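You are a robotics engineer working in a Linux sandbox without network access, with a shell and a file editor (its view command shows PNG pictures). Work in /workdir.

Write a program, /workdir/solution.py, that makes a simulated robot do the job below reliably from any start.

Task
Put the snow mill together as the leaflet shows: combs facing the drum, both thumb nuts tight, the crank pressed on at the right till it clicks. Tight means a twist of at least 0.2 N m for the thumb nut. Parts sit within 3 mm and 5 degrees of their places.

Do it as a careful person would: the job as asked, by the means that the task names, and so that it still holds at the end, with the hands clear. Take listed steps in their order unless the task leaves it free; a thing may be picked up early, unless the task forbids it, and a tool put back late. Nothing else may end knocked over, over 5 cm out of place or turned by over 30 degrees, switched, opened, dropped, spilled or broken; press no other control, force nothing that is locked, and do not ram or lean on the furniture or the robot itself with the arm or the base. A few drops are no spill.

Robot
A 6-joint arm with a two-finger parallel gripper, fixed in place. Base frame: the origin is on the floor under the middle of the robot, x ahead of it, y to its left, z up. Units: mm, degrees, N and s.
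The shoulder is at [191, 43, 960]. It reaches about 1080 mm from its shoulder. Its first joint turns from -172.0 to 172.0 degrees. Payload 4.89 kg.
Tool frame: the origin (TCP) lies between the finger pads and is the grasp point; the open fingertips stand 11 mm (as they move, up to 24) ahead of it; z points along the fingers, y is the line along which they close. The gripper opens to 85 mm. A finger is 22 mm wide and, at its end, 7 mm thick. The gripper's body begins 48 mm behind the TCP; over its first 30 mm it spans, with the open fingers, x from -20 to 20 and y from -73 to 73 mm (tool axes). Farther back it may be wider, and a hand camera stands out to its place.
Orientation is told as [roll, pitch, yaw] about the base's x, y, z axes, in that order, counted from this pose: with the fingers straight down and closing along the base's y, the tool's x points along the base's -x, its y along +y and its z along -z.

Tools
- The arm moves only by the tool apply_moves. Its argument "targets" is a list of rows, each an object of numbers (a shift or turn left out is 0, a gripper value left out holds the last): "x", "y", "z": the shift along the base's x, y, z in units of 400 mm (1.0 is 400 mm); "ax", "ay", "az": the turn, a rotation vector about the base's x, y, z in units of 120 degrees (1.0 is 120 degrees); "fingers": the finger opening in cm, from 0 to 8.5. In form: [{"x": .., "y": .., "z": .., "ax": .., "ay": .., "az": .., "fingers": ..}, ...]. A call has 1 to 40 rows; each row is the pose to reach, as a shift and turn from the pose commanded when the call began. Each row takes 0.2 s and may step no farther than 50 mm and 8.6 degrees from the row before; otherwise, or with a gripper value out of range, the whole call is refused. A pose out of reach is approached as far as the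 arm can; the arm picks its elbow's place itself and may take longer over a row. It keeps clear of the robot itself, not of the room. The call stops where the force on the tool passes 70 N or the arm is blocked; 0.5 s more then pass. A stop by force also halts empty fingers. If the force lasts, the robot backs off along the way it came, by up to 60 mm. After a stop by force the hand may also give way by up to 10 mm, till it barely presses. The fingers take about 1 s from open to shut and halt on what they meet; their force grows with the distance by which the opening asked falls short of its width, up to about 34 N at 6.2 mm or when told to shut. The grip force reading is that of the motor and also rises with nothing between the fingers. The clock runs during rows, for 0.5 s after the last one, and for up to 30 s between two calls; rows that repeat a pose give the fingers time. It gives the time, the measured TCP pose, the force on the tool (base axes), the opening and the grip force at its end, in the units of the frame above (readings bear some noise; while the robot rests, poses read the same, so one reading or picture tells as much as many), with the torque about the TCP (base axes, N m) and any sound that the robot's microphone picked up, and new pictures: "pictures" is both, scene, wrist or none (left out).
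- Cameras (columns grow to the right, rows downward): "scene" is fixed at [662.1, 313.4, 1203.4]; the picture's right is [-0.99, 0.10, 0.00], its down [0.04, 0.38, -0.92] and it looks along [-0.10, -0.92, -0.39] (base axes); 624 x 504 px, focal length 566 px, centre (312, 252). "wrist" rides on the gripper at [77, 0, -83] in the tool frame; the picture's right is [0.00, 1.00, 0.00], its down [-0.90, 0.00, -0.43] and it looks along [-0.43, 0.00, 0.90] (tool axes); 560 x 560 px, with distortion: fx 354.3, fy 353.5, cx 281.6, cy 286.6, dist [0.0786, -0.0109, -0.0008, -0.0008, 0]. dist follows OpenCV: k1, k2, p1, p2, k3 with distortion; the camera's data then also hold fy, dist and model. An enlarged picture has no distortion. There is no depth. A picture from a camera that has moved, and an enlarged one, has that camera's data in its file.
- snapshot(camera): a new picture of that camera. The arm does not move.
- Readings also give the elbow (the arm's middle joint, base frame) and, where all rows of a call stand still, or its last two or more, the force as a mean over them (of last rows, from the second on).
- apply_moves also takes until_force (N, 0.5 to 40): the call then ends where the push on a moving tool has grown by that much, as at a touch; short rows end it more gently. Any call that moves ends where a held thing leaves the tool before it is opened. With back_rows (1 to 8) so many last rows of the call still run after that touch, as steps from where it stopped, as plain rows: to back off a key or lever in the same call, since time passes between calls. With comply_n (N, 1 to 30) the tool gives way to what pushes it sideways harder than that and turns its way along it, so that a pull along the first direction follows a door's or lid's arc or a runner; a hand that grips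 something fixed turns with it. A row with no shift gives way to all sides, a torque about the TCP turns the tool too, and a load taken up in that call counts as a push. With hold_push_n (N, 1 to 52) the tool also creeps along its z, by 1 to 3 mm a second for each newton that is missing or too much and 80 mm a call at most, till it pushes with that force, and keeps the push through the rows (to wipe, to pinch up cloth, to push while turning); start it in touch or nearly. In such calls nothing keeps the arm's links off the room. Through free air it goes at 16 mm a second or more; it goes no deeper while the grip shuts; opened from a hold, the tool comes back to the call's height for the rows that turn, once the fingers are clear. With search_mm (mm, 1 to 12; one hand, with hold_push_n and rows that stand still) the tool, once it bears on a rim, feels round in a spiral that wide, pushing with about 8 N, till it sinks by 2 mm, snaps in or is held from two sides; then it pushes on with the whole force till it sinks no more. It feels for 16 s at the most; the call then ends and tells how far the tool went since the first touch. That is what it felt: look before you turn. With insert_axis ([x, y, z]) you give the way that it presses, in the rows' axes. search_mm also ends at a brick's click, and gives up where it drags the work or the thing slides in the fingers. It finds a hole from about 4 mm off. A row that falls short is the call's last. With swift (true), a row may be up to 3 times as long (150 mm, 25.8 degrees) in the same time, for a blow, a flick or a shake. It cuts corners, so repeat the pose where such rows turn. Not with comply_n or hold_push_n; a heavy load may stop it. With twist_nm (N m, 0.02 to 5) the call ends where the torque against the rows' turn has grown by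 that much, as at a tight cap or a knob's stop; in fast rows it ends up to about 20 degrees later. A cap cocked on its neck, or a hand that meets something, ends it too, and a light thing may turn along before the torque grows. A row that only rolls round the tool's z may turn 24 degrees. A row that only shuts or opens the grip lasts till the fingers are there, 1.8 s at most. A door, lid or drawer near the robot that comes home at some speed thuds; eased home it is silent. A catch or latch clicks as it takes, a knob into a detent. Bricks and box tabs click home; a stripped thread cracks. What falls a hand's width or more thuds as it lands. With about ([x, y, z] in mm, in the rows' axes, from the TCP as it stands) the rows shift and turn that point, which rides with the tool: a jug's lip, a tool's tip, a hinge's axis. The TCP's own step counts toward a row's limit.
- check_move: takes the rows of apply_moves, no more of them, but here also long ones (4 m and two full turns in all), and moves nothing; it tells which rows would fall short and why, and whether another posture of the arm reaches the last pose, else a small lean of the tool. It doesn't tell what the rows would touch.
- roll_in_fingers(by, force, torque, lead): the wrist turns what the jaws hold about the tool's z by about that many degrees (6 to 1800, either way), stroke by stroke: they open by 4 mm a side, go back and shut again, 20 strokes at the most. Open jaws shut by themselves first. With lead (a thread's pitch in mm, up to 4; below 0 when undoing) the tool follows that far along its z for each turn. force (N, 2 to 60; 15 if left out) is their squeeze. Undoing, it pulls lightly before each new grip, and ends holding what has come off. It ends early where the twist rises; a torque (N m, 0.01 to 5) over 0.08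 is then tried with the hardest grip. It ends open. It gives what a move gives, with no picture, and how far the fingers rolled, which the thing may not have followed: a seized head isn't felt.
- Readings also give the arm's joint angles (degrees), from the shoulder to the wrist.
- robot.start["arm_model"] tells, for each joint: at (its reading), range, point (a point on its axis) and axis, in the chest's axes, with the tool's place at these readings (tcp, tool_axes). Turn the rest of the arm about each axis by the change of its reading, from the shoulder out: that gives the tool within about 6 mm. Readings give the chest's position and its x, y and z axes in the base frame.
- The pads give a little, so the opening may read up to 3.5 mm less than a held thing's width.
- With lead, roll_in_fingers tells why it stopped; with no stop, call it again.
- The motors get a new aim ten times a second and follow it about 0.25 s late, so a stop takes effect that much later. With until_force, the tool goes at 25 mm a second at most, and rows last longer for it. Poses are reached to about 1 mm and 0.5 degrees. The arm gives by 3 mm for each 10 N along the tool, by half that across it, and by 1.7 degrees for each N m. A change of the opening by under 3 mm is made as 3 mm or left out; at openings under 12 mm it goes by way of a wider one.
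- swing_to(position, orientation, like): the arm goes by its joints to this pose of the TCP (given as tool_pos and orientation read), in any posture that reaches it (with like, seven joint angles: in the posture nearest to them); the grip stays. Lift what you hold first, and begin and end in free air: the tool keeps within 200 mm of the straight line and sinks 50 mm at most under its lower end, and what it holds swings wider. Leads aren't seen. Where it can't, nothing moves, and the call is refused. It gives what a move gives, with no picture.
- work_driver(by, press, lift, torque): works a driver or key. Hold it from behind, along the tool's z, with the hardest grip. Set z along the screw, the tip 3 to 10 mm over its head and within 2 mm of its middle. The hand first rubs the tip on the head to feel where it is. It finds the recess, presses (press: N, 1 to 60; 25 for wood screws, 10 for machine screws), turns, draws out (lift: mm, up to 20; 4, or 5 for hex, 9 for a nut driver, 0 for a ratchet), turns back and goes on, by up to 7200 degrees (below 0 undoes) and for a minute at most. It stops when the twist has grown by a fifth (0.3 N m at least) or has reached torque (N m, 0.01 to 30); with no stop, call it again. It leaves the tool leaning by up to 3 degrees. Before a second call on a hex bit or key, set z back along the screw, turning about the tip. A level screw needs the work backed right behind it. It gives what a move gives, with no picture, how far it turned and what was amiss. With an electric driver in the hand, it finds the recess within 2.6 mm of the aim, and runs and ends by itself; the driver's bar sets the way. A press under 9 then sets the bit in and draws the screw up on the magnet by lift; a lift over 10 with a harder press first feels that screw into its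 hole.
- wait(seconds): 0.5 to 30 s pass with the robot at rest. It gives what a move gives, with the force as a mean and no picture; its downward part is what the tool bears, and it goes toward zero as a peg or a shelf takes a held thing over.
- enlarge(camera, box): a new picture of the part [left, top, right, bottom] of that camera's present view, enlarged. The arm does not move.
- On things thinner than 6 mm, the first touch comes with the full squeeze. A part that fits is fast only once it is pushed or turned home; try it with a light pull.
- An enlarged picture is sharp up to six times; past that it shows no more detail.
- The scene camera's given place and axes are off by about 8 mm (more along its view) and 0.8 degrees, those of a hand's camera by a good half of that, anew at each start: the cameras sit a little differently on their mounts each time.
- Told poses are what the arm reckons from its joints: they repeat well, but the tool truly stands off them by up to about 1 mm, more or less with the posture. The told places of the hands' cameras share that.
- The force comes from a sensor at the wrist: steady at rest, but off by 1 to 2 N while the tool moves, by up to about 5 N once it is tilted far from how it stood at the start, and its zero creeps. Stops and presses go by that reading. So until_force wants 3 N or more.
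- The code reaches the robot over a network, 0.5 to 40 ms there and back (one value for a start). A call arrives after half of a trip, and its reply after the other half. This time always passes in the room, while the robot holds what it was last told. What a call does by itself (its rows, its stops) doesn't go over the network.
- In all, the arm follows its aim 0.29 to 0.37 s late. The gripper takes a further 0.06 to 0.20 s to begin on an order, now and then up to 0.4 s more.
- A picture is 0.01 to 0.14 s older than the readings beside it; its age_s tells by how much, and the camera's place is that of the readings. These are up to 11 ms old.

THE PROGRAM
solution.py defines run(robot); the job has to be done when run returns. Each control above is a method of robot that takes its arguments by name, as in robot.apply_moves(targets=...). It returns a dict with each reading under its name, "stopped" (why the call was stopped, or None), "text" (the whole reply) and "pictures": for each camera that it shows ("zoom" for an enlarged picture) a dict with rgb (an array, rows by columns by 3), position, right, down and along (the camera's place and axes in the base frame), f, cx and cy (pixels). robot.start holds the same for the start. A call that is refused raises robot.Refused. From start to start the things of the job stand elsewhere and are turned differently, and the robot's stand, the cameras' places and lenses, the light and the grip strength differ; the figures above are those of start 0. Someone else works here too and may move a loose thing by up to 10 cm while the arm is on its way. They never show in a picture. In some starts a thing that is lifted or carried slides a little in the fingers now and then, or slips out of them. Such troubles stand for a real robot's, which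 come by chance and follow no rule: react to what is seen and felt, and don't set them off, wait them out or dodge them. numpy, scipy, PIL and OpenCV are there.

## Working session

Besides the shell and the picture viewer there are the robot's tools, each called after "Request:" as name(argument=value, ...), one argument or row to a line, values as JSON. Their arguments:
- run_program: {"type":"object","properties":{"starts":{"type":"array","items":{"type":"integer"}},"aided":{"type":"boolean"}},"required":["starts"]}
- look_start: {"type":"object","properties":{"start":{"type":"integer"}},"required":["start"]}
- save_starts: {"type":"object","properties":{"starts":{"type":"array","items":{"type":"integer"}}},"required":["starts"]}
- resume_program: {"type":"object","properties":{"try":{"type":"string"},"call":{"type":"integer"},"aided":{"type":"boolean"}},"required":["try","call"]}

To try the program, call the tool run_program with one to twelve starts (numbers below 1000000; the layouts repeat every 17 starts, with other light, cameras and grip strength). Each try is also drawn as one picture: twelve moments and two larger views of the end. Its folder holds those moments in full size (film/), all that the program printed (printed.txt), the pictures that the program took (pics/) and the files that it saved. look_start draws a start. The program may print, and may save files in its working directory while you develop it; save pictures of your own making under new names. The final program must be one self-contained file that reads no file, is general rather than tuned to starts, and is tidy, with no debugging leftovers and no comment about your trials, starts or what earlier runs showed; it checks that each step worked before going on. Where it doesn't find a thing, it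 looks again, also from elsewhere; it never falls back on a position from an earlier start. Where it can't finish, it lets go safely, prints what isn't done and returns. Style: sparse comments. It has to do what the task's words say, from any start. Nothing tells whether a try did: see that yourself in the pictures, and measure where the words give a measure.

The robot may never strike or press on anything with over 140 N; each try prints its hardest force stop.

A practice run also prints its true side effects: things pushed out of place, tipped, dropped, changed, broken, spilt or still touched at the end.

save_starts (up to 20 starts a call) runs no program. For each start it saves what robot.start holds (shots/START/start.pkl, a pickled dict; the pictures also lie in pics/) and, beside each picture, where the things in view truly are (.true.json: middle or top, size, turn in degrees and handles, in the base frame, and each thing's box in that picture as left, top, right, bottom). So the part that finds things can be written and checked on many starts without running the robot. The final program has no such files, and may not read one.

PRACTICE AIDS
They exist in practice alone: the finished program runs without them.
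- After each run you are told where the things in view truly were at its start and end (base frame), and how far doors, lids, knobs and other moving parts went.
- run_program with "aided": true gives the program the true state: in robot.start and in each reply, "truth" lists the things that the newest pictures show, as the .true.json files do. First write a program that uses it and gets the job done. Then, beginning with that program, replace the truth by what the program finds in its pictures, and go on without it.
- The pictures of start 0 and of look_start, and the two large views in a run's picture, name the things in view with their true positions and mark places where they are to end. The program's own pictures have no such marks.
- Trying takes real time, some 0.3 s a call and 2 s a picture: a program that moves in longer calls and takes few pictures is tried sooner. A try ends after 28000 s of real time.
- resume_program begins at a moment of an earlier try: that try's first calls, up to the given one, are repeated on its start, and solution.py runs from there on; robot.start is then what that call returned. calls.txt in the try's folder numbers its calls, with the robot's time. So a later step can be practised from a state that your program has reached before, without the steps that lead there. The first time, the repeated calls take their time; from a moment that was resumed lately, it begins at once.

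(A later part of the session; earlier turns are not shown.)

```bash
cd /workdir && cat src/e_bench.py
```

```text
# ---------------------------------------------------------------- the bench

class Bench:
    """What stands where, and how to move and look around without touching it."""

    def __init__(self, robot):
        self.robot, self.arm = robot, Arm(robot)
        self.kin = self.arm.kin
        self.mill = self.leaflet = self.ground = self.held = self.hold = None
        self.parts = []

    def things(self, without=()):
        fixed = [(MILL, self.mill), (LEAFLET, self.leaflet)]
        loose = [(p.kind.model, p.pose) for p in self.parts if p is not self.held and p not in without]
        return [(model, T) for model, T in fixed + loose if T is not None]

    def table(self):
        return TABLE if self.mill is None else self.mill[2, 3]

    def load(self):
        return [(self.held.kind.model, self.hold)] if self.held else []

    def room(self, tool, width, things, load=(), limit=12.0):
        """The least room around the hand, its load and the arm's links."""
        balls, least = self.kin.links(tool), limit
        for model, T in [(gripper(width), tool)] + [(model, tool @ hold) for model, hold in load]:
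            for other, O in things:
                least = clearance(model, T, other, O, least)
        for other, O in things:
            least = other.nearness(carry(inv(O), balls), least + 50) - 50
        return min(least, balls[:, 2].min() - self.table() - 50)

    def height(self, tool, width, load=()):
        """How far the hand and its load are over the table."""
        return min(carry(tool @ hold, model.corners)[:, 2].min()
                   for model, hold in [(gripper(width), np.eye(4)), *load]) - self.table()

    def harm(self, tools):
        """How bad a fall of the load from each of these poses would be: from high up, onto something, off the table."""
        model = self.held.kind.model
        points = np.array([carry(T @ self.hold, model.frame[::1 + len(model.frame) // 60]) for T in tools])
        harm = 1 + ((points[..., 2].min(1) - self.table()) / 55) ** 2
        for other, O in self.things():
            local = carry(inv(O), points * [1, 1, 0] + [0, 0, O[2, 3]])
            distance = np.linalg.norm(local - np.clip(local, other.low, other.high), axis=2).min(1)
            harm += np.interp(distance, *(((0, 60), (8, 0)) if other is MILL else ((0, 25), (5, 0))))
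        middles = carry(inv(self.mill), points.mean(1))[:, :2]
        inside = [cv2.pointPolygonTest(self.ground, p, True) for p in middles]
        over_tub = np.interp(np.abs(middles).max(1), (40, 55), (25, 0))
        return harm + over_tub + np.interp(inside, (-45, -10, 50), (40, 4, 0))

    def low_way(self, start, goal, clear):
        """The stops of the least harmful way for a load over a lattice, or None. clear(A, B) tells if a leg is free."""
        a, b = self.kin.split(start), self.kin.split(goal)
        ahead, (low, high) = (b - a)[:3] * [1, 1, 0], sorted((a[2], b[2]))
        count, across = int(np.linalg.norm(ahead) // 45) + 1, 45 * unit(cross(ahead, UP))
        levels = {*(low + np.array([0, 15, 35])), *np.arange(low + 60, high - 10, 30), *(high + np.array([0, 12, 30]))}
        stops = [start, goal]
        for share in np.arange(-2, count + 3) / count:
            middle = self.kin.join(np.r_[a[:3] + share * ahead, (a + np.clip(share, 0, 1) * (b - a))[3:]])
            stops += [shifted(middle, side * across + [0, 0, z - a[2]]) for side in range(-4, 5) for z in levels]
        places, harm = np.array(stops)[:, :3, 3], self.harm(stops)
        lengths = cdist(places, places)
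        costs = csr_matrix((lengths + 1) * (harm + harm[:, None]) * (lengths < 80))
        free = functools.lru_cache(None)(lambda j, k: clear(stops[j], stops[k]))
        for _ in range(300):
            before, chain = csgraph.dijkstra(costs, indices=1, return_predecessors=True)[1], [0]
            while chain[-1] > 1 or len(chain) == 1:
                chain.append(before[chain[-1]])
            if chain[-1] != 1:
                break
            blocked = [k for k in chain[1:-1] if not free(k, k)]
            legs = [] if blocked else [(j, k) for j, k in zip(chain, chain[1:]) if not free(j, k)]
            if not blocked and not legs:
                return [self.kin.nearest(stops[k]) for k in chain[1:-1]]
            costs.data[np.isin(costs.indices, blocked)] = np.inf
            for j, k in legs:
                costs[j, k] = costs[k, j] = np.inf
        return None

    def routes(self, goal):
        """Ways to the goal: low, straight, over the top or round about; those that keep well clear come first."""
        def room(T):
            return min(self.room(T, self.arm.width, things, load), self.height(T, self.arm.width, load))

        def leg(A, B):
            return [self.kin.nearest(T) for T in self.kin.line(A, B, 13, 5)]

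        def spare(poses, enough):
            """The least room on the way. Right over either end it need not be more than at that end."""
            least = 12.0
            for T in poses:
                free = room(T) if self.kin.reaches(T, 0) else 0
                if not any(free > own - 1 and np.hypot(*(T - E)[:2, 3]) < 10 and gap(T, E)[1] < 3 for E, own in ends):
                    least = min(least, free)
                if least < enough:
                    break
            return least

        def detours():
            if load and np.hypot(*(goal - start)[:2, 3]) > 40:
                yield self.low_way(start, goal, lambda A, B: spare(leg(A, B), 11.9) > 11.9) or ()
            yield ()
            for rise in (0, 15, 30, 50, 80, 130, 190, 260):
                yield [shifted(T, [0, 0, max(start[2, 3], goal[2, 3]) + rise - T[2, 3]]) for T in (start, goal)]
            for shifts in np.random.default_rng(0).uniform((-140, -140, 0), (140, 140, 160), (150, 2, 3)):
                if max((least for least, _ in tight), default=0) < 2.5:
                    yield [self.kin.nearest(shifted(T, shift)) for T, shift in zip((start, goal), shifts)]

        start, things, load, tight = self.arm.tool, self.things(), self.load(), []
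        ends, stride = [(T, room(T)) for T in (start, goal)], 2 if load else 3
        for between in detours():
            stops = [start, *between, goal]
            legs = [leg(A, B) for A, B in zip(stops, stops[1:]) if sum(gap(A, B)) > 0.5]
            path = [T for poses in legs for T in poses[:-1][stride - 1::stride] + poses[-1:]] or [goal]
            least = spare(itertools.chain(*legs), 1.5)
            if least > 11.9:
                yield path
            elif least >= 1.5:
                tight.append((least, path))
        yield from (path for _, path in sorted(tight, key=lambda t: -t[0]))

    def travel(self, goal):
        for path in self.routes(goal):
            if self.arm.can_pass(path):
                return self.arm.go(*path, step=44)
        raise Failed("no clear way for the hand")

    def outlooks(self, point, distance, slant=0.0, roll=None):
        """Tool poses from which the hand camera sees this point, those nearest the slant and the wrist's roll first."""
        roll, options = self.kin.solve(self.arm.tool).roll if roll is None else roll, []
        for lean, yaw, share in itertools.product((25.5, 13, 0, -15), range(0, 360, 15), (1.0, 0.8)):
            turned = pose(yaw=yaw, pitch=lean) @ DOWN
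            T = shifted(turned, point - carry(turned @ self.arm.mount, [0, 0, distance * share]))
            if self.kin.reaches(T, 6) and np.hypot(*(T[:3, 3] - self.kin.foot)[:2]) > 430:
                cost = abs(25.5 - lean - slant) * 6 + abs(self.kin.solve(T).roll - roll) * 0.3 + (1 - share) * 400
                options.append((cost, T))
        things = self.things()
        for _, T in sorted(options, key=lambda o: o[0]):
            if self.room(T, self.arm.width, things, self.load(), 25) >= 25:
                yield T

    def look_at(self, point, reach, distance, slant=0.0, roll=None):
        """A picture of the table within reach of a point, or None if the arm cannot get one."""
        for T in itertools.islice(self.outlooks(point, distance, slant, roll), 4):
            try:
                self.travel(T)
            except Failed:
                continue
            return self.picture(point + reach * np.array([[1, 0, 0], [-1, 0, 0], [0, 1, 0], [0, -1, 0]])
                                @ pose(yaw=heading(T))[:3, :3].T)
        return None

    def picture(self, points=None):
        self.arm.rest()
        return self.arm.picture(points)

    def close_up(self, model, T, margin=10.0):
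        return self.picture(carry(T, list(itertools.product(*zip(model.low - margin, model.high + margin)))))

    def in_sight(self, model, T, others, tool):
        """The length of a model's edges that the hand camera would see from this pose."""
        camera = tool @ self.arm.mount
        index = model.showing(carry(inv(T), camera[:3, 3]))
        points = carry(T, model.points[index])
        local = carry(inv(camera), points)
        seen = np.abs(local[:, :2]).max(1) < 0.7 * local[:, 2]
        for other, O in [*others, (gripper(self.arm.width), tool)]:
            seen[seen] = ~other.hides(carry(inv(O), points[seen]), carry(inv(O), camera[:3, 3]), 0.2)
        return model.weights[index][seen].sum()

    def inspect(self, model, T, others, slants=()):
        """A close picture of a placed model: from elsewhere if slants are given or too little of it shows from here."""
        if slants or self.in_sight(model, T, others, self.arm.tool) < 70:
            tools = [U for slant in slants or (0, 35)
                     for U in itertools.islice(self.outlooks(carry(T, model.middle), 210, slant), 24)
                     if gap(U, self.arm.tool)[1] > 25]
            if tools:
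                self.travel(max(tools, key=lambda U: self.in_sight(model, T, others, U)))
        return self.close_up(model, T)

    def scene(self):
        picture = self.robot.snapshot(camera="scene")["pictures"]["scene"]
        camera = pose(*picture["position"])
        camera[:3, :3] = np.c_[picture["right"], picture["down"], picture["along"]]
        return View(picture, camera)

    def spot_mill(self, view):
        """The mill's rough pose from the teal patches of a picture, or None."""
        patches = cv2.morphologyEx(np.uint8(teal(view.rgb)), cv2.MORPH_OPEN, np.ones((5, 5)))
        _, _, stats, centres = cv2.connectedComponentsWithStats(patches)
        spots, found = [], [(0.45, None)]
        for area, centre in zip(stats[1:, 4], centres[1:]):
            ray = view.camera[:3, :3] @ np.r_[(centre - view.centre) / view.f, 1]
            depth = (TABLE + 65 - view.camera[2, 3]) / min(ray[2], -1e-3)
            spot = view.camera[:3, 3] + depth * ray
            if np.hypot(*spot[:2]) < 1150:
                spots.append((area * depth ** 2, *spot[:2]))
        for _, x, y in sorted(spots, reverse=True)[:2]:
            plan = TableMap([view], pose(x, y, TABLE), (-150, 150), (-150, 150))
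            for T, flip in itertools.product(plan.find(MILL, np.eye(4), 180, 4), (0, 180)):
                T = T @ pose(yaw=flip)
                T = best_match([view], MILL, T, T @ grid((0, 6, 2), (1, 6, 2), (2, 8, 4), (5, 3, 1.5)), blur=1.5)[0]
                T, support = refine([view], MILL, T, [5, 5, 5, 0.1, 0.1, 3], reaches=(3, 2, 1))
                facing = T[:2, 1] @ T[:2, 3] > 0
                found.append((support + 0.08 * facing, T))
        return max(found, key=lambda f: f[0])[1]

    def spot_leaflet(self, views):
        T, mill = self.mill @ pose(0, 185), [(MILL, self.mill)]
        outlines = [Outline(view, LEAFLET, T, hand=False, border=-5000) for view in views]
        for search, blur in ((grid((0, 200, 10), (1, 100, 6), (5, 12, 2)), 4),
                             (grid((0, 10, 2), (1, 6, 1), (5, 2, 0.5)), 1)):
            T = (T @ search)[np.argmax(sum(o.match(T @ search, blur) for o in outlines))]
        self.leaflet = refine(views, LEAFLET, T, [4, 4, 1, 0.3, 0.1, 1], mill, (4, 2))[0]

    def find_mill(self):
        """Spots the mill with the room's camera or by looking round, and then from above."""
        while self.kin.solve(self.arm.tool).swing < MAST_SWING + 3:
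            axis = pose(*self.kin.foot)
            self.arm.go(axis @ pose(yaw=4) @ inv(axis) @ self.arm.tool)
        points = (carry(pose(yaw=swing), [780, 0, TABLE]) for swing in (-45, -20, -70, 10, 45, 75))
        for view in itertools.chain([self.scene()], (self.look_at(point, 380, 520) for point in points)):
            self.mill = self.spot_mill(view) if view else None
            if self.mill is not None:
                break
        else:
            raise Failed("the mill is not in sight")
        self.spot_leaflet([view])
        for slant in (0, 15, 25):
            near = self.look_at(carry(self.mill, [0, 0, 60]), 230, 330, slant)
            mill = self.spot_mill(near) if near else None
            if mill is not None:
                self.mill = mill
                return self.spot_leaflet([view, near])

    def calibrate(self):
        arm, views, pads = self.arm, [], []
        facing = self.kin.solve(shifted(DOWN, self.mill[:3, 3]))
        outline = carry(self.mill, list(itertools.product((-55, 55), (-75, 75), (70, 135))))
        for roll, height in ((150, 175), (100, 250), (45, 175), (-45, 175), (-80, 250), (-135, 175)):
            T = shifted(pose(yaw=facing.roll - roll) @ DOWN, carry(self.mill, [0, 0, height]))
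            self.travel(self.kin.nearest(T))
            views.append(self.picture(outline))
        self.travel(self.kin.nearest(shifted(arm.tool, self.mill[:3, :3] @ [0, -130, 20])))
        for width in (24, 50, OPEN):
            arm.grip(width)
            tips = itertools.product((-14, 14), (-width / 2 - 12, width / 2 + 12), (-22, 26))
            pads.append(self.picture(carry(arm.tool, list(tips))))
        mill, mount, support = calibration(views, pads, self.mill, arm.mount)
        trace("CAL", untwist(mill), untwist(inv(MOUNT) @ mount), support)
        if support < 0.6:
            raise Failed("the pictures of the mill do not agree")
        self.mill, arm.mount = mill, mount

    def weigh(self, kind, T, views, others, reach=2.0):
        """The pose near T of a part that lies on the table, and how well the pictures bear it out."""
        search = grid((0, reach, 1), (1, reach, 1), (5, 2 + reach, 2))
        T, score = best_match(views, kind.model, T, around(kind.model, T, search), others, 0.8)
        if score < kind.sure / 2:
            return T, score / 2
        T = refine(views, kind.model, T, [1.5, 1.5, 0.3, 0.05, 0.05, 3], others, (1.5, 0.8, 0.4, 0.2))[0]
        return T, best_match(views, kind.model, T, T[None], others)[1]

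    def review(self, views):
        """Forgets the loose parts that these pictures no longer show in their places."""
        for part in [p for p in self.parts if not p.seated]:
            model, others = part.kind.model, self.things([part])
            if sum(Outline(view, model, part.pose, others).weights.sum() for view in views) > 0.3 * model.weights.sum():
                T, score = self.weigh(part.kind, part.pose, views, others)
                trace("  review", part.kind.name, round(score, 2), untwist(inv(part.pose) @ T))
                part.pose = T
                if score < 0.85 * part.kind.sure:
                    self.parts.remove(part)

    def fits_in(self, kind, T):
        """Whether a part at this pose would be a new one, not a known thing or a picture in the leaflet."""
        middle = carry(T, kind.model.middle)
        x, y, _ = carry(inv(self.leaflet), middle)
        if abs(x) < 230 and y > -8 or np.abs(carry(inv(self.mill), middle)[:2]).max() < 48:
            return False
        return all(clearance(kind.model, T, other, O, 0) > (-1.5 if other in (kind.model, MILL) else -4)
                   and (other is not kind.model or apart(other, T, O) > 14)
                   for other, O in self.things())

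    def candidates(self, kind, views, plan, lyings, batch, askew=0, near=None):
        """The places where these pictures may show a part, as (score, pose), the best first.
        So many of them are also tried askew; close to the pose near, any attitude is."""
        def weigh(T, reach=2.0):
            T, score = self.weigh(kind, T, views, known, reach)
            if score > kind.sure / 2:
                seen = sum(Outline(view, model, T, known).weights.sum() for view in views if view.shows(model, T))
                score *= kind.marked(views, T, known)
                score *= min(1, seen / model.weights[model.showing(carry(inv(T), T[:3, 3] + [3, 2, 900]))].sum())
            return score, T

        def best_first(found):
            return sorted(found, key=lambda f: -f[0])

        def close(poses):
            return [T for T in poses if near is None or apart(model, T, near) < 60]

        model, known, tumbled = kind.model, self.things(), []
        guesses = [T for lying in lyings
                   for T in plan.find(model, lying, kind.period if lying is kind.lying else 360, batch.stop)[batch]]
        if kind is DRUMS:
            guesses += [p.pose @ pose(z=33) @ flip for p in self.parts if p.kind is RESTS for flip in turns(180)]
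        if near is not None:
            guesses.append(near)
            tumbled = close(T for lying in all_round(model) for T in plan.find(model, lying, 360, 3))
            tumbled.sort(key=lambda T: -best_match(views, model, T, T[None], known, 0.8)[1])
        found = best_first(map(weigh, close(guesses)))
        found = best_first(found + [weigh(T @ turn, 4) for _, T in found[:3] for turn in kind.mimics if T[2, 2] > 0.9])
        if askew and found and model.radius < 30:
            x, y, _ = carry(found[0][1], model.middle)
            found = best_first(found + [weigh(placed(model, lying, x, y, self.table(), yaw), 4)
                                        for lying in lyings for yaw in range(0, 360, 15)])
        for T in [T for _, T in found[:askew]] + tumbled[:askew]:
            score, T = weigh(propped(views, model, T, known), 0)
            if carry(T, model.corners)[:, 2].min() > self.table() - 2.5:
                found.append((0.88 * score, T))
        trace("  search", kind.name, len(views), np.array([(s, T[2, 2]) for s, T in best_first(found)[:5]]).T); trace()
        return best_first(found)

    def missing(self):
        return [kind for kind in KINDS if sum(p.kind is kind for p in self.parts) < kind.count]

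    def search(self, views, xs, ys):
        """Adds the missing parts that these pictures show standing on a patch of the table."""
        plan = None
        for kind in self.missing():
            if plan is None or kind in (COMBS, NUTS):
                plan = TableMap(views, self.mill, xs, ys, self.things())
            for batch in (slice(24), slice(24, 160)):
                for score, T in self.candidates(kind, views, plan, [kind.lying], batch):
                    if score > kind.sure and kind in self.missing() and self.fits_in(kind, T):
                        self.parts.append(Part(kind, T))
                if kind not in self.missing():
                    break

    def seek(self, kind, views, xs, ys, count, askew, near=None):
        """Where on a patch these pictures may show a missing part, lying in any way, as (score, pose)."""
        if not views:
            return []
        covers = [(TOWER if model is MILL else model, T) for model, T in self.things() if model is not REST]
        plan, lyings = TableMap(views, self.mill, xs, ys, covers), (*kind.attitudes, *kind.leaning)
        return [(score, T) for score, T in self.candidates(kind, views, plan, lyings, slice(count), askew, near)
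                if score > 0.5 * kind.sure and self.fits_in(kind, T)]

    def leads(self, kind, views, xs, ys):
        """Rough poses for a missing part, first where the pictures show something that is not accounted for."""
        clumps = [self.mill @ placed(kind.model, kind.lying, x, y, 0, 0)
                  for x, y in TableMap(views, self.mill, xs, ys, self.things()).clumps()
                  if self.ground is not None and cv2.pointPolygonTest(self.ground, (x, y), True) > -25][:2]
        poses = [T for _, T in self.seek(kind, views, xs, ys, 40, 3)] + clumps
        trace("  clumps", [carry(inv(self.mill), T[:3, 3]).round() for T in clumps])
        return sorted(poses, key=lambda T: all(apart(kind.model, T, U) > 35 for U in clumps))

    def hunt(self, views, xs, ys, checked):
        """Looks closely at the places of a patch where a missing part may lie, but for those checked before."""
        for kind in self.missing():
            model, best, surest, limit = kind.model, None, 0.85 * kind.sure, len(checked) + 4
            for T in self.leads(kind, views, xs, ys):
                if surest > 1.25 * kind.sure or len(checked) == limit:
                    break
                if all(other is not kind or apart(model, T, U) > 35 for other, U in checked):
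                    checked.append((kind, T))
                    close = self.circle(carry(T, model.middle), model.radius + 45)
                    x, y, _ = carry(inv(self.mill) @ T, model.middle)
                    for score, U in self.seek(kind, close, (x - 110, x + 110), (y - 110, y + 110), 10, 5, T):
                        if score > surest:
                            best, surest = U, score
            if best is not None:
                self.parts.append(Part(kind, best))

    def circle(self, point, reach):
        """Close pictures of a point from above and from three sides."""
        return list(filter(None, (self.look_at(point, reach, 220, slant, roll)
                                  for slant, roll in ((0, None), (25, -110), (25, 0), (25, 110)))))

    def survey(self, fallen=False):
        """Looks over the table, from above and then from other sides, till all parts are found."""
        views, checked, patch = [], [], ((-450, 420), (-330, 230))
        for slant, shift in ((0, 0), (25, 50), (35, -50)):
            for x, y in ((0, -170), (-260, -170), (-260, 60), (0, 70), (240, 60), (240, -170)):
                views += filter(None, [self.look_at(carry(self.mill, [x + shift, y, 10]), 190, 340, slant)])
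            self.spot_leaflet(views)
            self.review(views)
            if not fallen:
                self.search(views, *patch)
            if fallen or slant:
                self.hunt(views, *patch, checked)
            if not self.missing():
                return

    def find_again(self, point):
        """Looks what has changed around a point, and then, for what is missing, all over the table."""
        views, checked, (x, y, _) = [], [], carry(inv(self.mill), point)
        for shots in (((0, 0, 0), (25, 0, -40)), ((0, 70, 30), (0, -70, 30))):
            for slant, dx, dy in shots:
                views += filter(None, [self.look_at(carry(self.mill, [x + dx, y + dy, 10]), 170, 300, slant)])
            self.review(views)
            self.hunt(views, (x - 190, x + 190), (y - 190, y + 190), checked)
            if not self.missing():
                return
        self.survey(True)
```

```bash
cd /workdir && cat src/f_hands.py
```

```text
# ---------------------------------------------------------------- picking and placing

HOVER = 72.0
LIFT = 42.0
STEEP = 58.0
AWKWARD = 15.0
SQUEEZE = 12.0
# (cost, turn) away from a square grasp, for blocks in tight places: the pads square them up
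SKEWS = sorted(((AWKWARD + abs(yaw) / 5 + abs(tip) / 2 if yaw or tip else 0, pose(yaw=yaw, pitch=tip))
                for yaw in (0, -10, 10, -20, 20) for tip in (0, -8, 8)), key=lambda skew: skew[0])

Plan = collections.namedtuple("Plan", "cost part grasp way_in opening hold way")


class Handler(Bench):
    """Picks parts up and sets them down. A way is a list of part poses in the mill's frame."""

    def __init__(self, robot):
        super().__init__(robot)
        self.reserved, self.way_out, self.gripped = [], [], 0.0
        self.doubt, self.origin, self.misses = None, None, []

    def rising(self, tool, out=UP):
        return [tool] + [self.kin.nearest(shifted(tool, rise * out)) for rise in (8, 18, 30, LIFT, HOVER)]

    def loose(self):
        return [p for p in self.parts if not p.seated and p.kind is not RESTS]

    def taking(self, part, grasp, things, skews=SKEWS[:1]):
        """The easiest way to this grasp, from above or along the fingers, as (cost, poses, opening), or None."""
        misses = sum(missed is grasp for missed in self.misses)
        shape = DRAWER_WALLS if part.kind is DRAWERS else part.kind.model
        tools = [part.pose @ twin @ inv(grasp.hold) for twin in part.kind.twins if misses < 2]
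        tools = sorted((tool for tool in tools if tilt(tool) < STEEP), key=self.kin.effort)
        for (penalty, skew), slanting, tool in itertools.product(skews, (False, True), tools):
            axes = pose(*carry(part.pose, shape.middle), heading(tool @ pose(yaw=90)))
            tool = axes @ skew @ inv(axes) @ tool
            out = -tool[:3, 2] if slanting else UP
            if self.height(tool, grasp.width) < 1.5 or not all(map(self.kin.reaches, (tool, shifted(tool, 18 * out)))):
                continue
            way_in = self.rising(tool, out)
            for cost, extra, margin in ((0, 16, 3), (2, 8, 2), (AWKWARD, 6, 1)):
                opening = min(OPEN, grasp.width + extra)
                if all(self.room(T, opening, things, limit=4) > margin
                       and clearance(gripper(opening), T, shape, part.pose, 2) > 0.7 for T in way_in):
                    return self.kin.effort(tool) + cost + penalty + 3 * (misses + slanting), way_in, opening
        return None

    def sweep(self, way, hold):
        tools = [self.mill @ T @ inv(hold) for T in way]
        return tools[:1] + self.kin.path(tools, 12)

    def passes(self, part, hold, width, way, without=(), margin=0.5):
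        """Whether the hand can bring a part along its way and let go of it there."""
        tools = self.sweep(way, hold)
        if not all(self.kin.reaches(T) and self.height(T, width) > margin for T in tools):
            return False
        things = self.things([part, *without])
        loose = [(p.kind.model, p.pose) for p in self.loose() if p is not part and p not in without]
        return (all(self.room(T, width + 5, things, limit=1) > margin for T in self.rising(tools[-1]))
                and all(self.room(T, width, things, limit=1) > margin for T in tools[::-1])
                and all(self.room(T, width, loose, [(part.kind.model, hold)], 6) > 5 for T in tools))

    def plan(self, parts, ways, without=(), steep=STEEP, limit=np.inf):
        """The cheapest plan to bring one of these parts along one of the ways, the first preferred, or None."""
        options, takes, best = [], {}, None
        for part in parts:
            for grasp in part.kind.grasps:
                least = min(tilt(part.pose @ twin @ inv(grasp.hold)) for twin in part.kind.twins)
                for (rank, way), twin in itertools.product(enumerate(ways), part.kind.twins if least < STEEP else ()):
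                    end = self.mill @ way[-1] @ inv(grasp.hold @ twin)
                    if tilt(end) < steep and self.kin.reaches(end):
                        cost = grasp.cost + least / 6 + self.kin.effort(end) + rank / 12
                        options.append((cost, least, part, grasp, grasp.hold @ twin, way))
        for cost, least, part, grasp, hold, way in sorted(options, key=lambda o: o[0]):
            if cost >= limit:
                break
            key = id(part), id(grasp)
            if key not in takes:
                askew = part.kind in (BEARINGS, KEEPERS) and grasp.width < 20 and cost + AWKWARD < limit
                takes[key] = self.taking(part, grasp, self.things([part, *without]), SKEWS if askew else SKEWS[:1])
            if takes[key]:
                effort, way_in, opening = takes[key]
                cost += effort - least / 6
                if cost < limit and self.passes(part, hold, grasp.width, way, without):
                    best, limit = Plan(cost, part, grasp, way_in, opening, hold, way), cost - 0.3
        return best

    def lose(self, part, why):
        self.parts.remove(part)
        self.held, self.doubt = None, part.pose[:3, 3]
        raise Failed(f"the {part.kind.name} {why}")

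    def check_grip(self):
        if self.held and self.arm.width < self.gripped - min(3.5, self.gripped / 2):
            self.held.pose = self.arm.tool @ self.hold
            self.lose(self.held, "slipped out of the fingers")

    def locate(self, part):
        """Corrects a lying part's pose by a close picture."""
        model, others = part.kind.model, self.things([part])
        seen, unhidden = (self.in_sight(model, part.pose, things, self.arm.tool) for things in (others, []))
        hidden = seen < 0.6 * unhidden and part.pose[2, 3] < self.table() + 50
        view = self.inspect(model, part.pose, others, (0, 35) if hidden else ())
        T, score = self.weigh(part.kind, part.pose, [view], others, 4)
        trace("  locate", part.kind.name, round(score, 2), untwist(inv(part.pose) @ T))
        if score < 0.9 * part.kind.sure:
            self.lose(part, "is no longer there")
        part.pose = T

    def pick(self, plan):
        """Looks once more, grips the part and lifts it."""
        arm, part, expected = self.arm, plan.part, plan.part.pose
        self.travel(plan.way_in[-1])
        arm.grip(OPEN if self.room(arm.tool, OPEN, self.things(), limit=6) > 5 else plan.opening)
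        self.locate(part)
        way_in = [part.pose @ inv(expected) @ T for T in plan.way_in]
        if gap(way_in[0], plan.way_in[0])[0] > 4:
            raise Failed(f"the {part.kind.name} lies otherwise than thought")
        arm.grip(plan.opening)
        if gap(arm.tool, way_in[-1])[0] > 10:
            self.travel(self.kin.nearest(way_in[-1]))
        self.way_out = [self.kin.nearest(T) for T in way_in[2:]]
        self.misses.append(plan.grasp)
        if not (arm.follow(self.way_out[-2::-1], 5, until_force=5) and self.straddle(way_in)):
            self.way_out = [T for T in self.way_out if T[2, 3] > arm.tool[2, 3]]
            self.lose(part, "is not where the fingers went for it")
        arm.grip(plan.grasp.width - SQUEEZE)
        trace("  grip", part.kind.name, arm.width, plan.grasp.width, arm.force)
        if not -min(4, plan.grasp.width / 2) < arm.width - plan.grasp.width < 2:
            arm.grip(plan.opening)
            self.lose(part, "was missed by the fingers")
        self.held, self.gripped, self.origin, self.misses = part, arm.width, inv(self.mill) @ part.pose, []
        self.hold = centred(inv(arm.tool) @ way_in[0] @ plan.hold, plan.hold)
        self.way_out = self.way_out[:1 if part.kind is DRUMS else 3]
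        self.leave()
        self.check_grip()

    def straddle(self, way_in):
        """Lowers the open fingers over the last stretch, edging sideways if one of them lands on the part."""
        for side in (0, 0.8, -0.8):
            T = way_in[0] @ pose(y=side)
            self.arm.settle(way_in[2] @ pose(y=side))
            if self.arm.feel(T, 5, 1.5):
                self.arm.settle(T)
                return True
            if gap(self.arm.tool, T)[0] < 2:
                return True
        return False

    def leave(self):
        """Takes the hand back out of a tight place."""
        way, self.way_out = self.way_out, []
        if way:
            self.arm.go(way[0], step=6)
            self.arm.go(*way[1:] or way, step=20)

    def regard(self):
        """Finds how the part sits in the fingers."""
        arm, model = self.arm, self.held.kind.model
        view, T = self.close_up(model, arm.tool @ self.hold), arm.tool @ self.hold
        self.check_grip()
        pads, found = arm.tool @ pose(z=fingertip(arm.width) - 5), [(0.85 * self.held.kind.sure, T)]
        rock, swivel = {DRUMS: (0, 0), LIDS: (14, 12)}.get(self.held.kind, (14, 0))
        search = pads @ grid((0, 8, 1), (2, 8, 1), (4, rock, 2), (5, swivel, 2)) @ inv(pads) @ T
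        for guess, bonus in ((T, 1.12), (best_match([view], model, T, search, blur=0.7)[0], 1)):
            U = refine([view], model, guess, [1, 0.4, 0.7, 0.6, rock / 7, 0.6], axes=pads)[0]
            found.append((bonus * best_match([view], model, U, U[None], blur=0.4)[1], U))
        U = max(found, key=lambda f: f[0])[1]
        trace("  regard", np.array([f[0] for f in found]), untwist(inv(pads) @ U @ inv(T) @ pads), arm.force)
        self.hold = inv(arm.tool) @ U

    def mill_here(self):
        """The mill's pose as the camera sees it from where the hand stands."""
        view = self.picture(carry(self.mill, list(itertools.product((-55, 55), (-65, 65), (60, 125)))))
        others = self.things()[1:] + [(model, self.arm.tool @ hold) for model, hold in self.load()]
        T, support = refine([view], MILL, self.mill, [0.6, 0.6, 0.3, 0.05, 0.05, 0.15], others, (1.2, 0.7, 0.4, 0.2))
        trace("  mill", untwist(inv(self.mill) @ T), round(support, 2))
        return T if support > 0.4 else self.mill

    def let_go(self, extra=6.0):
        self.check_grip()
        self.held.pose, self.held = self.arm.tool @ self.hold, None
        self.arm.grip(self.arm.width + extra)
        self.way_out = self.rising(self.arm.tool)[2:]
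        self.leave()

    def spots(self, part, lying, keep_off=()):
        """Free places on the table for a part in this attitude: the roomy and the near ones first, at last any."""
        model, now, taken = part.kind.model, carry(inv(self.mill), part.pose[:3, 3])[:2], []
        places = itertools.product(range(-400, 400, 20), range(-280, 200, 20))
        places = sorted(places, key=lambda p: np.linalg.norm(p - now))
        for margin, choosy in ((45, True), (25, True), (12, True), (8, False)):
            things = self.things([part]) + list(keep_off) + (self.reserved if choosy else [])
            inset, spare = (min(model.radius - 25, 25), 50) if choosy else (-5, -30)
            for x, y in (p for p in places if cv2.pointPolygonTest(self.ground, p, True) > inset):
                post = carry(self.mill, [[x, y, 5]])
                if (any(np.hypot(x - a, y - b) < 45 for a, b in taken)
                        or self.kin.solve(shifted(DOWN, post[0])).spare.min() < spare
                        or any(other.nearness(carry(inv(O), post), margin) < margin for other, O in things)):
                    continue
                for yaw in range(0, 360, 30):
                    T = placed(model, lying, x, y, 0, yaw)
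                    if all(clearance(model, self.mill @ T, *thing, margin) >= margin for thing in things):
                        taken.append((x, y))
                        yield T

    def set_down(self, spot):
        """Lowers the held part till the table bears it."""
        arm, part = self.arm, self.held
        self.travel(self.kin.nearest(self.mill @ raised(spot, LIFT) @ inv(self.hold)))
        self.regard()
        tool, self.way_out = self.mill @ spot @ inv(self.hold), [arm.tool]
        if not arm.feel(raised(tool, 5), 5, 4):
            self.reserved.append((part.kind.model, self.mill @ spot))
            self.doubt = tool[:3, 3]
            raise Failed(f"something lies where the {part.kind.name} was to be put down")
        arm.feel(raised(tool, -1.5), 3, 0.7)
        self.let_go()
        part.pose = self.mill @ spot

    def put_back(self):
        """Sets the held part down anywhere."""
        part = self.held
        part.pose = self.arm.tool @ self.hold
        spots = [itertools.islice(self.spots(part, lying), 100) for lying in part.kind.attitudes]
        for spot in itertools.chain(spots[0], [self.origin], *spots[1:]):
            tool = self.mill @ spot @ inv(self.hold)
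            spot = raised(spot, max(0.0, 1 - self.height(tool, self.arm.width)))
            if tilt(tool) < STEEP + 15 and self.passes(part, self.hold, self.arm.width, [raised(spot, 20), spot]):
                return self.set_down(spot)
        self.set_down(self.origin)

    def prepare(self, parts, ways, steep=STEEP, limit=np.inf, patience=2):
        """A plan, after moving aside the loose parts that stand in its way, or None."""
        for _ in range(6):
            plan = self.plan(parts, ways, (), steep, limit)
            if plan or not patience:
                return plan
            plan = self.plan(parts, ways, self.loose(), steep, limit)
            if not plan:
                return None
            shapes = [(gripper(plan.opening), T) for T in plan.way_in]
            for T in self.sweep(plan.way, plan.hold):
                shapes += [(gripper(plan.grasp.width + 5), T), (plan.part.kind.model, T @ plan.hold)]
            room = {p: min(clearance(p.kind.model, p.pose, *shape, 60) for shape in shapes)
                    for p in self.loose() if p is not plan.part}
            blockers = [p for rank, p in enumerate(sorted(room, key=room.get)) if not rank or room[p] < 5]
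            if not any(self.park(p, self.spots(p, lying, shapes), patience - 1)
                       for p in blockers for lying in p.kind.attitudes):
                return None
        return None

    def park(self, part, spots, patience=1):
        """Moves a part to one of these places. Tells whether it could."""
        plan = self.prepare([part], [[raised(T, 20), T] for T in itertools.islice(spots, 36)], patience=patience)
        if plan:
            trace("park", part.kind.name, untwist(plan.way[-1]).round(), round(plan.cost, 1), round(tilt(plan.way_in[0])), (plan.way_in[2] - plan.way_in[0])[:3, 3].round(), plan.grasp.width)
            self.pick(plan)
            self.set_down(plan.way[-1])
        return bool(plan)

    def regrasp(self, part, ways, steep, limit):
        """Lays a part as its ways need it, or a stage nearer to upright. Tells whether it could."""
        def usable(*attitudes):
            return {k for k, grasp in enumerate(kind.grasps)
                    if any(tilt(T @ twin @ inv(grasp.hold)) < STEEP for T in attitudes for twin in kind.twins)}

        def handy(spot):
            trial = Part(kind, self.mill @ spot)
            if not onward:
                return self.plan([trial], ways, [part] if hemmed_in else self.loose(), steep, limit)
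            return any(self.taking(trial, kind.grasps[k], self.things([part])) for k in onward)

        kind, hemmed_in = part.kind, self.plan([part], ways, self.loose(), steep, limit)
        for lying in kind.attitudes:
            if lying[2, 2] > part.pose[2, 2] - 0.5 and usable(lying) & usable(part.pose):
                onward = usable(lying) & usable(*(T for T in kind.attitudes if T[2, 2] > lying[2, 2] + 0.5))
                if self.park(part, filter(handy, itertools.islice(self.spots(part, lying), 150))):
                    return True
                if lying is kind.lying and part.pose[2, 2] < 0.7 and self.park(part, self.spots(part, lying)):
                    return True
        return False

    def arrange(self, kind, ways, steep):
        """A plan for a part of this kind, an easy one if possible, after whatever shifting of parts that takes."""
        def at_hand():
            if not any(p.kind is kind for p in self.loose()):
                self.arm.grip(OPEN)
                self.survey(True)
            return [p for p in self.loose() if p.kind is kind]

        for limit in (AWKWARD, np.inf):
            for _ in range(5):
                parts = at_hand()
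                if not parts:
                    raise Stuck(f"the {kind.name} is not found")
                plan = self.prepare(parts, ways, steep, limit)
                if plan:
                    return plan
                if not any(self.regrasp(part, ways, steep, limit) for part in parts):
                    break
        self.doubt = parts[0].pose[:3, 3]
        raise Failed(f"no way to bring the {kind.name} to the mill")

    def fetch(self, kind, ways, steep=STEEP):
        """Brings a part of this kind to the start of one of the ways, and tells which."""
        if self.held and self.held.kind is not kind:
            self.recover()
        if not self.held:
            plan = self.arrange(kind, ways, steep)
            trace("fetch", kind.name, round(plan.cost, 1), round(tilt(plan.way_in[0])), plan.opening)
            self.pick(plan)
            ways = [plan.way]
        for way in ways:
            if self.passes(self.held, self.hold, self.arm.width, way, margin=-1.5):
                self.travel(self.mill @ way[0] @ inv(self.hold))
                self.regard()
                if self.passes(self.held, self.hold, self.arm.width, way, margin=-1.5):
                    return way
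        self.put_back()
        raise Failed(f"the {kind.name} has slid in the fingers")

    def recover(self, keep_hold=False):
        """Gets the hand clear and looks again where something is amiss."""
        self.leave()
        self.check_grip()
        if self.held and not (keep_hold and self.doubt is None):
            self.put_back()
        if self.doubt is not None:
            if self.height(self.arm.tool, self.arm.width) < HOVER:
                self.arm.go(*self.rising(self.arm.tool)[2:], step=20)
            self.arm.grip(OPEN)
            self.find_again(self.doubt)
            self.doubt = None


def centred(hold, planned):
    """A hold after the pads have squared the part up: only what lies in their plane is left of its offset."""
    return twist(untwist(hold @ inv(planned)) * [1, 0, 1, 0, 1, 0]) @ planned
```

```bash
cd /workdir && cat src/g_job.py
```

```text
# ---------------------------------------------------------------- the job

RUNWAY = Model([box(-60, 75, -200, -60, 0, 60)])
CRANK_ROOM = Model([box(60, 140, -75, 75, 0, 60)])
TIPS = np.array([(s * x, t * 6.6, fingertip(0) - z) for x, z in ((11, 2.7), (8.5, 0)) for s in SIDES for t in SIDES])
PITCH = 1.0
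TIGHT = 0.32
NUT_GAP = 34.0
HUB = 59.8


def feel_round(depth_at, enough, tries=9):
    """Tries small sideways offsets, near the best so far, till one lets the part in. Gives it, or None."""
    untried = [np.array(cell) * 0.55 for cell in itertools.product(range(-4, 5), repeat=2)]
    best, least = np.zeros(2), np.inf
    for _ in range(tries):
        untried.sort(key=lambda c: np.linalg.norm(c - best) + 0.3 * np.linalg.norm(c))
        offset = untried.pop(0)
        left = depth_at(offset)
        if left < enough:
            return offset
        if left < least - 1.2:
            best, least = offset, left
    return None


def slight(offset):
    """Whether a part that is seen this far off its seat sits in it."""
    x, y, z = offset[:3, 3]
    return np.hypot(x, y) < 2.2 and -3 < z < 2.2 and gap(offset, np.eye(4))[1] < 3.5


class Job(Handler):
    def __init__(self, robot):
        super().__init__(robot)
        self.started = self.target = None

    def aim(self, mill, T):
        return mill @ T @ inv(self.hold)

    def pushing(self, part, home, handle):
        """The easiest start and end of a push into the bay with the shut fingertips."""
        options, along, run_up = [], self.mill[:3, 1], gap(home, part.pose)[0] + 9
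        for side, lean, yaw in itertools.product(range(0, 360, 45), (0, 15, 25, 35, 45), range(0, 360, 90)):
            turned = pose(yaw=heading(self.mill) + side) @ pose(pitch=lean) @ pose(yaw=yaw - side) @ DOWN
            tips = carry(turned, TIPS)
            contact = carry(home, handle) - tips[tips @ along > (tips @ along).max() - 0.5].mean(0)
            start, near, end = (shifted(turned, contact - back * along) for back in (run_up, 3, 0))
            if self.kin.reaches(start) and self.kin.reaches(end) and (lean or not side):
                options.append((self.kin.effort(end), start, near, end))
        for _, start, near, end in sorted(options, key=lambda o: o[0]):
            if (self.room(end, 0, self.things([part]), limit=3) > 2 and self.height(end, 0) > 3
                    and self.room(near, 0, [(part.kind.model, home)], limit=3) > 1.5
                    and all(self.room(T, 0, self.things(), limit=3) > 2 for T in self.rising(start))):
                return start, end
        raise Failed(f"no room to push the {part.kind.name}")

    def push(self, part, home, handle, force):
        """Pushes a part home by its handle. Tells how far short it stopped."""
        arm, along, home = self.arm, self.mill[:3, 1], self.mill @ home
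        start, end = self.pushing(part, home, handle)
        arm.grip(0)
        self.travel(start)
        self.way_out = [start] + self.rising(start)[3:]
        if arm.feel(shifted(end, -7 * along), force, 3):
            arm.feel(shifted(end, 4 * along), force, 0.7)
        short = (end - arm.tool)[:3, 3] @ along
        trace("  push", round(tilt(end)), short, arm.force)
        part.pose = shifted(home, -max(0.0, short) * along)
        self.leave()
        return short

    def offset(self, part, seat, axis=2, slants=(), strict=False):
        """How far a picture shows the part from its seat, looking mainly along one axis; None if it is not there."""
        model, T, others = part.kind.model, self.mill @ seat, self.things([part])
        view = self.inspect(model, T, others, slants)
        U = best_match([view], model, T, T @ grid((axis, 14, 1)), others, 0.7)[0]
        axes = shifted(self.mill, carry(U, model.middle) - self.mill[:3, 3])
        U, support = refine([view], model, U, np.r_[0.5 + 1.5 * np.eye(3)[axis], 1, 1, 1], others, axes=axes)
        likeness = best_match([view], model, U, U[None], others)[1] * part.kind.marked([view], U, others)
        trace("  confirm", part.kind.name, untwist(inv(T) @ U), round(support, 2), round(likeness, 2))
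        return None if support < 0.52 or strict and likeness < 0.8 * part.kind.sure else inv(T) @ U

    def confirm(self, part, seat, axis=2):
        """Looks, from several sides if need be, whether the part sits in its place."""
        for slants in ((), [25], [35], [25]):
            off = self.offset(part, seat, axis, slants)
            if off is not None and slight(off):
                part.pose, part.seated = self.mill @ seat, True
                return
        if off is None:
            self.lose(part, "is not in its place")
        part.pose = self.mill @ seat @ off
        raise Failed(f"the {part.kind.name} does not sit right")

    def find_again(self, point):
        """A part that was lost over the mill may have fallen into its place."""
        kind, seat = self.target or (None, None)
        if kind in self.missing() and np.hypot(*(carry(inv(self.mill), point) - seat[:3, 3])[:2]) < 60:
            part = Part(kind, self.mill @ seat)
            looks = (self.offset(part, seat, slants=[slant], strict=True) for slant in (25, 35, 25, 12))
            offsets = list(itertools.islice((off for off in looks if off is not None), 2))
            if len(offsets) > 1:
                part.pose, self.started = part.pose @ offsets[0], part
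                self.parts.append(part)
                return
        super().find_again(point)

    def slide_in(self, kind, way, home, handle):
        """Starts the drawer or the screen into the bay by its handle, and pushes it home."""
        arm = self.arm
        if self.started not in self.parts:
            self.fetch(kind, [way])
            self.way_out = [arm.tool]
            if not arm.follow([self.aim(self.mill, T) for T in way[1:-1]], 4, until_force=5):
                self.doubt = arm.tool[:3, 3]
                raise Failed(f"the {kind.name} met something on its way")
            self.regard()
            mill = self.mill_here()
            self.way_out = [self.aim(mill, T) for T in way[-2::-1]]
            for side, drop in ((0, 0), (0, 1.2), (1.2, 0.6), (-1.2, 0.6), (0, -1.2), (0, 2.4)):
                start, end = (self.aim(mill, shifted(T, [side, 0, -drop])) for T in way[-2:])
                arm.settle(start)
                arm.feel(end, 5, 1.5)
                self.check_grip()
                trace("  slid", side, drop, round(gap(arm.tool, end)[0], 1))
                if gap(arm.tool, end)[0] < 6:
                    break
            else:
                raise Failed(f"the {kind.name} does not slide in")
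            self.started = self.held
            self.let_go()
        part = self.started
        for force in (7, 12):
            short = self.push(part, home, handle, force)
            if short < -2.4:
                self.lose(part, "is not in the bay")
            if short < 1.5:
                part.pose, part.seated = self.mill @ home, True
                return
        self.confirm(part, home, 1)

    def lower(self, mill, seat, entry, end, enough, hug=0.0):
        """Lowers the held part to a height over its seat; on the rim, it feels round for the opening.
        Once inside, the part keeps to the right by hug."""
        arm, self.way_out = self.arm, [self.arm.tool]

        def left(offset):
            depth = max(entry - 6, end + 3)
            stops = (0, entry + 2.5), (0, depth), (hug, min(depth, end + 5)), (hug, end)
            above, inside, near, last = (self.aim(mill, shifted(seat, np.r_[offset + [x, 0], z])) for x, z in stops)
            arm.settle(above)
            if arm.feel(inside, 4, 0.7) and arm.feel(near, 6, 2):
                arm.feel(last, 4, 0.6)
            self.check_grip()
            trace("  lower", offset, untwist(inv(seat) @ inv(mill) @ arm.tool @ self.hold))
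            return (arm.tool - last)[2, 3]

        if feel_round(left, enough) is None:
            raise Failed(f"the {self.held.kind.name} does not go in")

    def drop_in(self, kind, seat, entry, end=-1.0, top=0.0, hug=0.0):
        part, self.started, self.target = self.started, None, (kind, seat)
        if part not in self.parts:
            self.fetch(kind, [[raised(seat, max(entry, top) + 8), raised(seat, max(end, 0.5))]])
            part = self.held
            self.lower(self.mill_here(), seat, entry, end, 2 if hug else min(7, (entry - end) / 2), hug)
            self.let_go(5)
        self.confirm(part, seat)

    def tighten(self, part, tool, seat):
        """Turns a nut down its stud, stroke by stroke, from this tool pose. Tells whether it came tight."""
        arm, stud, things = self.arm, shifted(self.mill, (part.pose - self.mill)[:3, 3]), self.things([part])
        grasp, travel = inv(stud) @ tool, (stud - self.mill @ seat)[2, 3]

        def at(angle, turned):
            return stud @ pose(z=-min(travel, PITCH * turned / 360), yaw=angle) @ grasp

        def free(angle):
            return (abs(self.kin.solve(tool).roll - angle) < 160
                    and all(self.kin.reaches(T) and self.room(T, NUT_GAP, things, limit=1) > 0.5
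                            for T in (at(angle, 0), at(angle, np.inf))))

        first, last = (max([0, *itertools.takewhile(free, range(s * 10, s * 200, s * 10))], key=abs) for s in SIDES)
        trace("  span", first, last, travel)
        angle, turned, snug, tight = 0.0, 0.0, False, False
        for _ in range(60):
            arm.grip(0)
            if not 22 < arm.width < 29:
                break
            stroke = [at(a, turned + angle - a) for a in np.linspace(angle, last, 2 + int(angle - last) // 20)[1:]]
            arm.follow(stroke, turn=1.5 if snug else 7, twist_nm=TIGHT if snug else 0.08)
            met, middle = "torque" in str(arm.reply["stopped"]), (angle + last) / 2
            now = middle + wrap(heading(inv(stud) @ arm.tool @ inv(grasp)) - middle)
            turned, angle = turned + angle - now, first
            trace("  stroke", round(now), round(turned), arm.force, arm.reply["moment"], arm.width)
            tight, snug = snug and met, snug or met
            if tight or turned > 3600:
                break
            arm.grip(NUT_GAP)
            arm.go(*(at(a, turned) for a in np.linspace(now, first, 2 + int(first - now) // 20)[1:]))
            arm.settle(at(first, turned))
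        arm.grip(NUT_GAP)
        self.way_out = self.rising(arm.tool)[2:]
        self.leave()
        return tight

    def screw_on(self, seat):
        """Sets a nut on its stud and turns it till it is tight."""
        arm, self.target = self.arm, (NUTS, seat)
        if self.started in self.parts:
            part = self.started
            way_in = self.rising(part.pose @ inv(self.hold))
            self.travel(way_in[-1])
            arm.grip(NUT_GAP)
            self.way_out = way_in[2:]
            if not self.straddle(way_in):
                self.lose(part, "is not on its stud")
        else:
            self.fetch(NUTS, [[raised(seat, 20), raised(seat, 0.5)]], steep=9)
            self.lower(self.mill_here(), seat, 11.2, 5.5, 3)
            part, self.started, self.held = self.held, self.held, None
            part.pose = arm.tool @ self.hold
        tight = self.tighten(part, arm.tool, seat)
        self.confirm(part, seat)
        if not tight:
            raise Failed("the thumb nut is not tight")

    def press_on(self):
        """Slides the crank onto the shaft and presses till it clicks."""
        arm = self.arm
        way = self.fetch(CRANKS, [[pose(x, 0, 100, roll=roll) for x in (86, 58.5)] for roll in (8, 10, 6, 172, 170)])
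        part, mill = self.held, self.mill_here()
        self.way_out, inward, arm.sounds = [arm.tool], -mill[:3, 0], ""

        def at(x, offset):
            return self.aim(mill, shifted(way[0], [x - way[0][0, 3], *offset]))

        def left(offset):
            arm.settle(at(80, offset))
            arm.feel(at(66, offset), 5, 0.7)
            self.check_grip()
            trace("  crank", offset, untwist(inv(mill) @ arm.tool @ self.hold))
            return (at(66, offset) - arm.tool)[:3, 3] @ inward

        offset = feel_round(left, 4)
        if offset is None:
            raise Failed("the crank does not go onto the shaft")
        for force in (8, 14, 24):
            if "snap" not in arm.sounds:
                arm.feel(at(56, offset), force, 0.5)
                trace("  press", force, untwist(inv(mill) @ arm.tool @ self.hold), arm.sounds)
        if "snap" not in arm.sounds:
            raise Failed("the crank does not click")
        arm.settle(at(HUB, offset))
        self.let_go()
        arm.rest(3)
        seats = [pose(HUB, 0, 100, roll=roll) for roll in range(-190, 20, 10)]
        others = self.things([part])
        view = self.inspect(CRANK, self.mill @ pose(HUB, 0, 100, roll=-90), others)
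        T, _ = max((best_match([view], CRANK, self.mill @ T, self.mill @ T @ grid((3, 5, 1)), others) for T in seats),
                   key=lambda found: found[1])
        trace("  hangs", untwist(inv(self.mill) @ T), _)
        self.confirm(part, inv(self.mill) @ T, 0)

    def look_round(self):
        self.find_mill()
        self.calibrate()
        self.survey()
        if len(self.parts) < 8:
            raise Failed("the parts are not in sight")
        self.ground = cv2.convexHull(np.float32([carry(inv(self.mill), p.pose[:3, 3])[:2] for p in self.parts]))
        self.reserved = [(RUNWAY, self.mill), (CRANK_ROOM, self.mill)]

    def steps(self):
        """The leaflet's steps: a name, a method and its arguments."""
        yield "drawer", self.slide_in, DRAWERS, [
            pose(24, -112, 45), pose(0, -112, 30), pose(0, -112, 7.5), pose(0, -58, 7.5)
        ], pose(0, 0.5, 5.8), (0, -65.6, 30)
        yield "screen", self.slide_in, SCREENS, [
            pose(26, -100, 90), pose(26, -100, 78), pose(0, -100, 74), pose(0, -97, 67.4, roll=-3), pose(0, -54, 66.9)
        ], pose(0, 0.2, 66.4), (0, -69.1, 9)
        for s, side in zip(SIDES, ("right", "left")):
            yield f"{side} bearing", self.drop_in, BEARINGS, pose(s * 46.2, 0, 84.7), 36
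        for yaw, side in ((180, "back"), (0, "front")):
            yield f"{side} comb", self.drop_in, COMBS, pose(yaw=yaw) @ pose(0, -31.3, 78.4), 42
        yield "drum", self.drop_in, DRUMS, pose(0, 0, 100), 25, -1.0, 45
        for s, side in zip(SIDES, ("right", "left")):
            yield f"{side} keeper", self.drop_in, KEEPERS, pose(s * 46.2, 0, 100.7), 20, 4.8, 0, s * 0.7
        yield "hopper", self.drop_in, HOPPERS, pose(0, 0, 120.2), 14.4
        for s, side in zip(SIDES, ("back", "front")):
            yield f"{side} thumb nut", self.screw_on, pose(*s * STUD, 123.5)
        yield "crank", self.press_on
        yield "lid", self.drop_in, LIDS, pose(0, 0, 162.2), 7.6

    def attempt(self, step, *arguments):
        """Does a step, trying again after each mishap."""
        self.started = self.target = None
        for count in range(12):
            try:
                self.recover(keep_hold=count % 2 == 1)
                return step(*arguments)
            except (Failed, self.robot.Refused) as failure:
                reason = failure
        raise Stuck(reason)

    def unload(self):
        """Lowers a part that is still held onto whatever is below it."""
        if self.held:
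            self.arm.feel(raised(self.arm.tool, -self.height(self.arm.tool, self.arm.width, self.load())), 4, 3)
            self.let_go()

    def rise(self):
        self.travel(self.kin.nearest(raised(self.arm.tool, 80)))

    def withdraw(self):
        """Puts down what is held and takes the hand up and away."""
        self.doubt = None
        for move in (self.recover, self.unload, self.rise):
            try:
                move()
            except (Failed, self.robot.Refused) as failure:
                print("While withdrawing:", failure)


def run(robot):
    job = Job(robot)
    to_do = list(job.steps())
    try:
        job.attempt(job.look_round)
        while to_do:
            job.attempt(*to_do[0][1:])
            del to_do[0]
    except Exception as failure:
        trace("FAILED", repr(failure), [(f.name, f.lineno) for f in _tb.extract_tb(failure.__traceback__)][1:])
        print(f"Stopped: {failure}. Not fitted:", ", ".join(name for name, *_ in to_do))
    job.withdraw()
```

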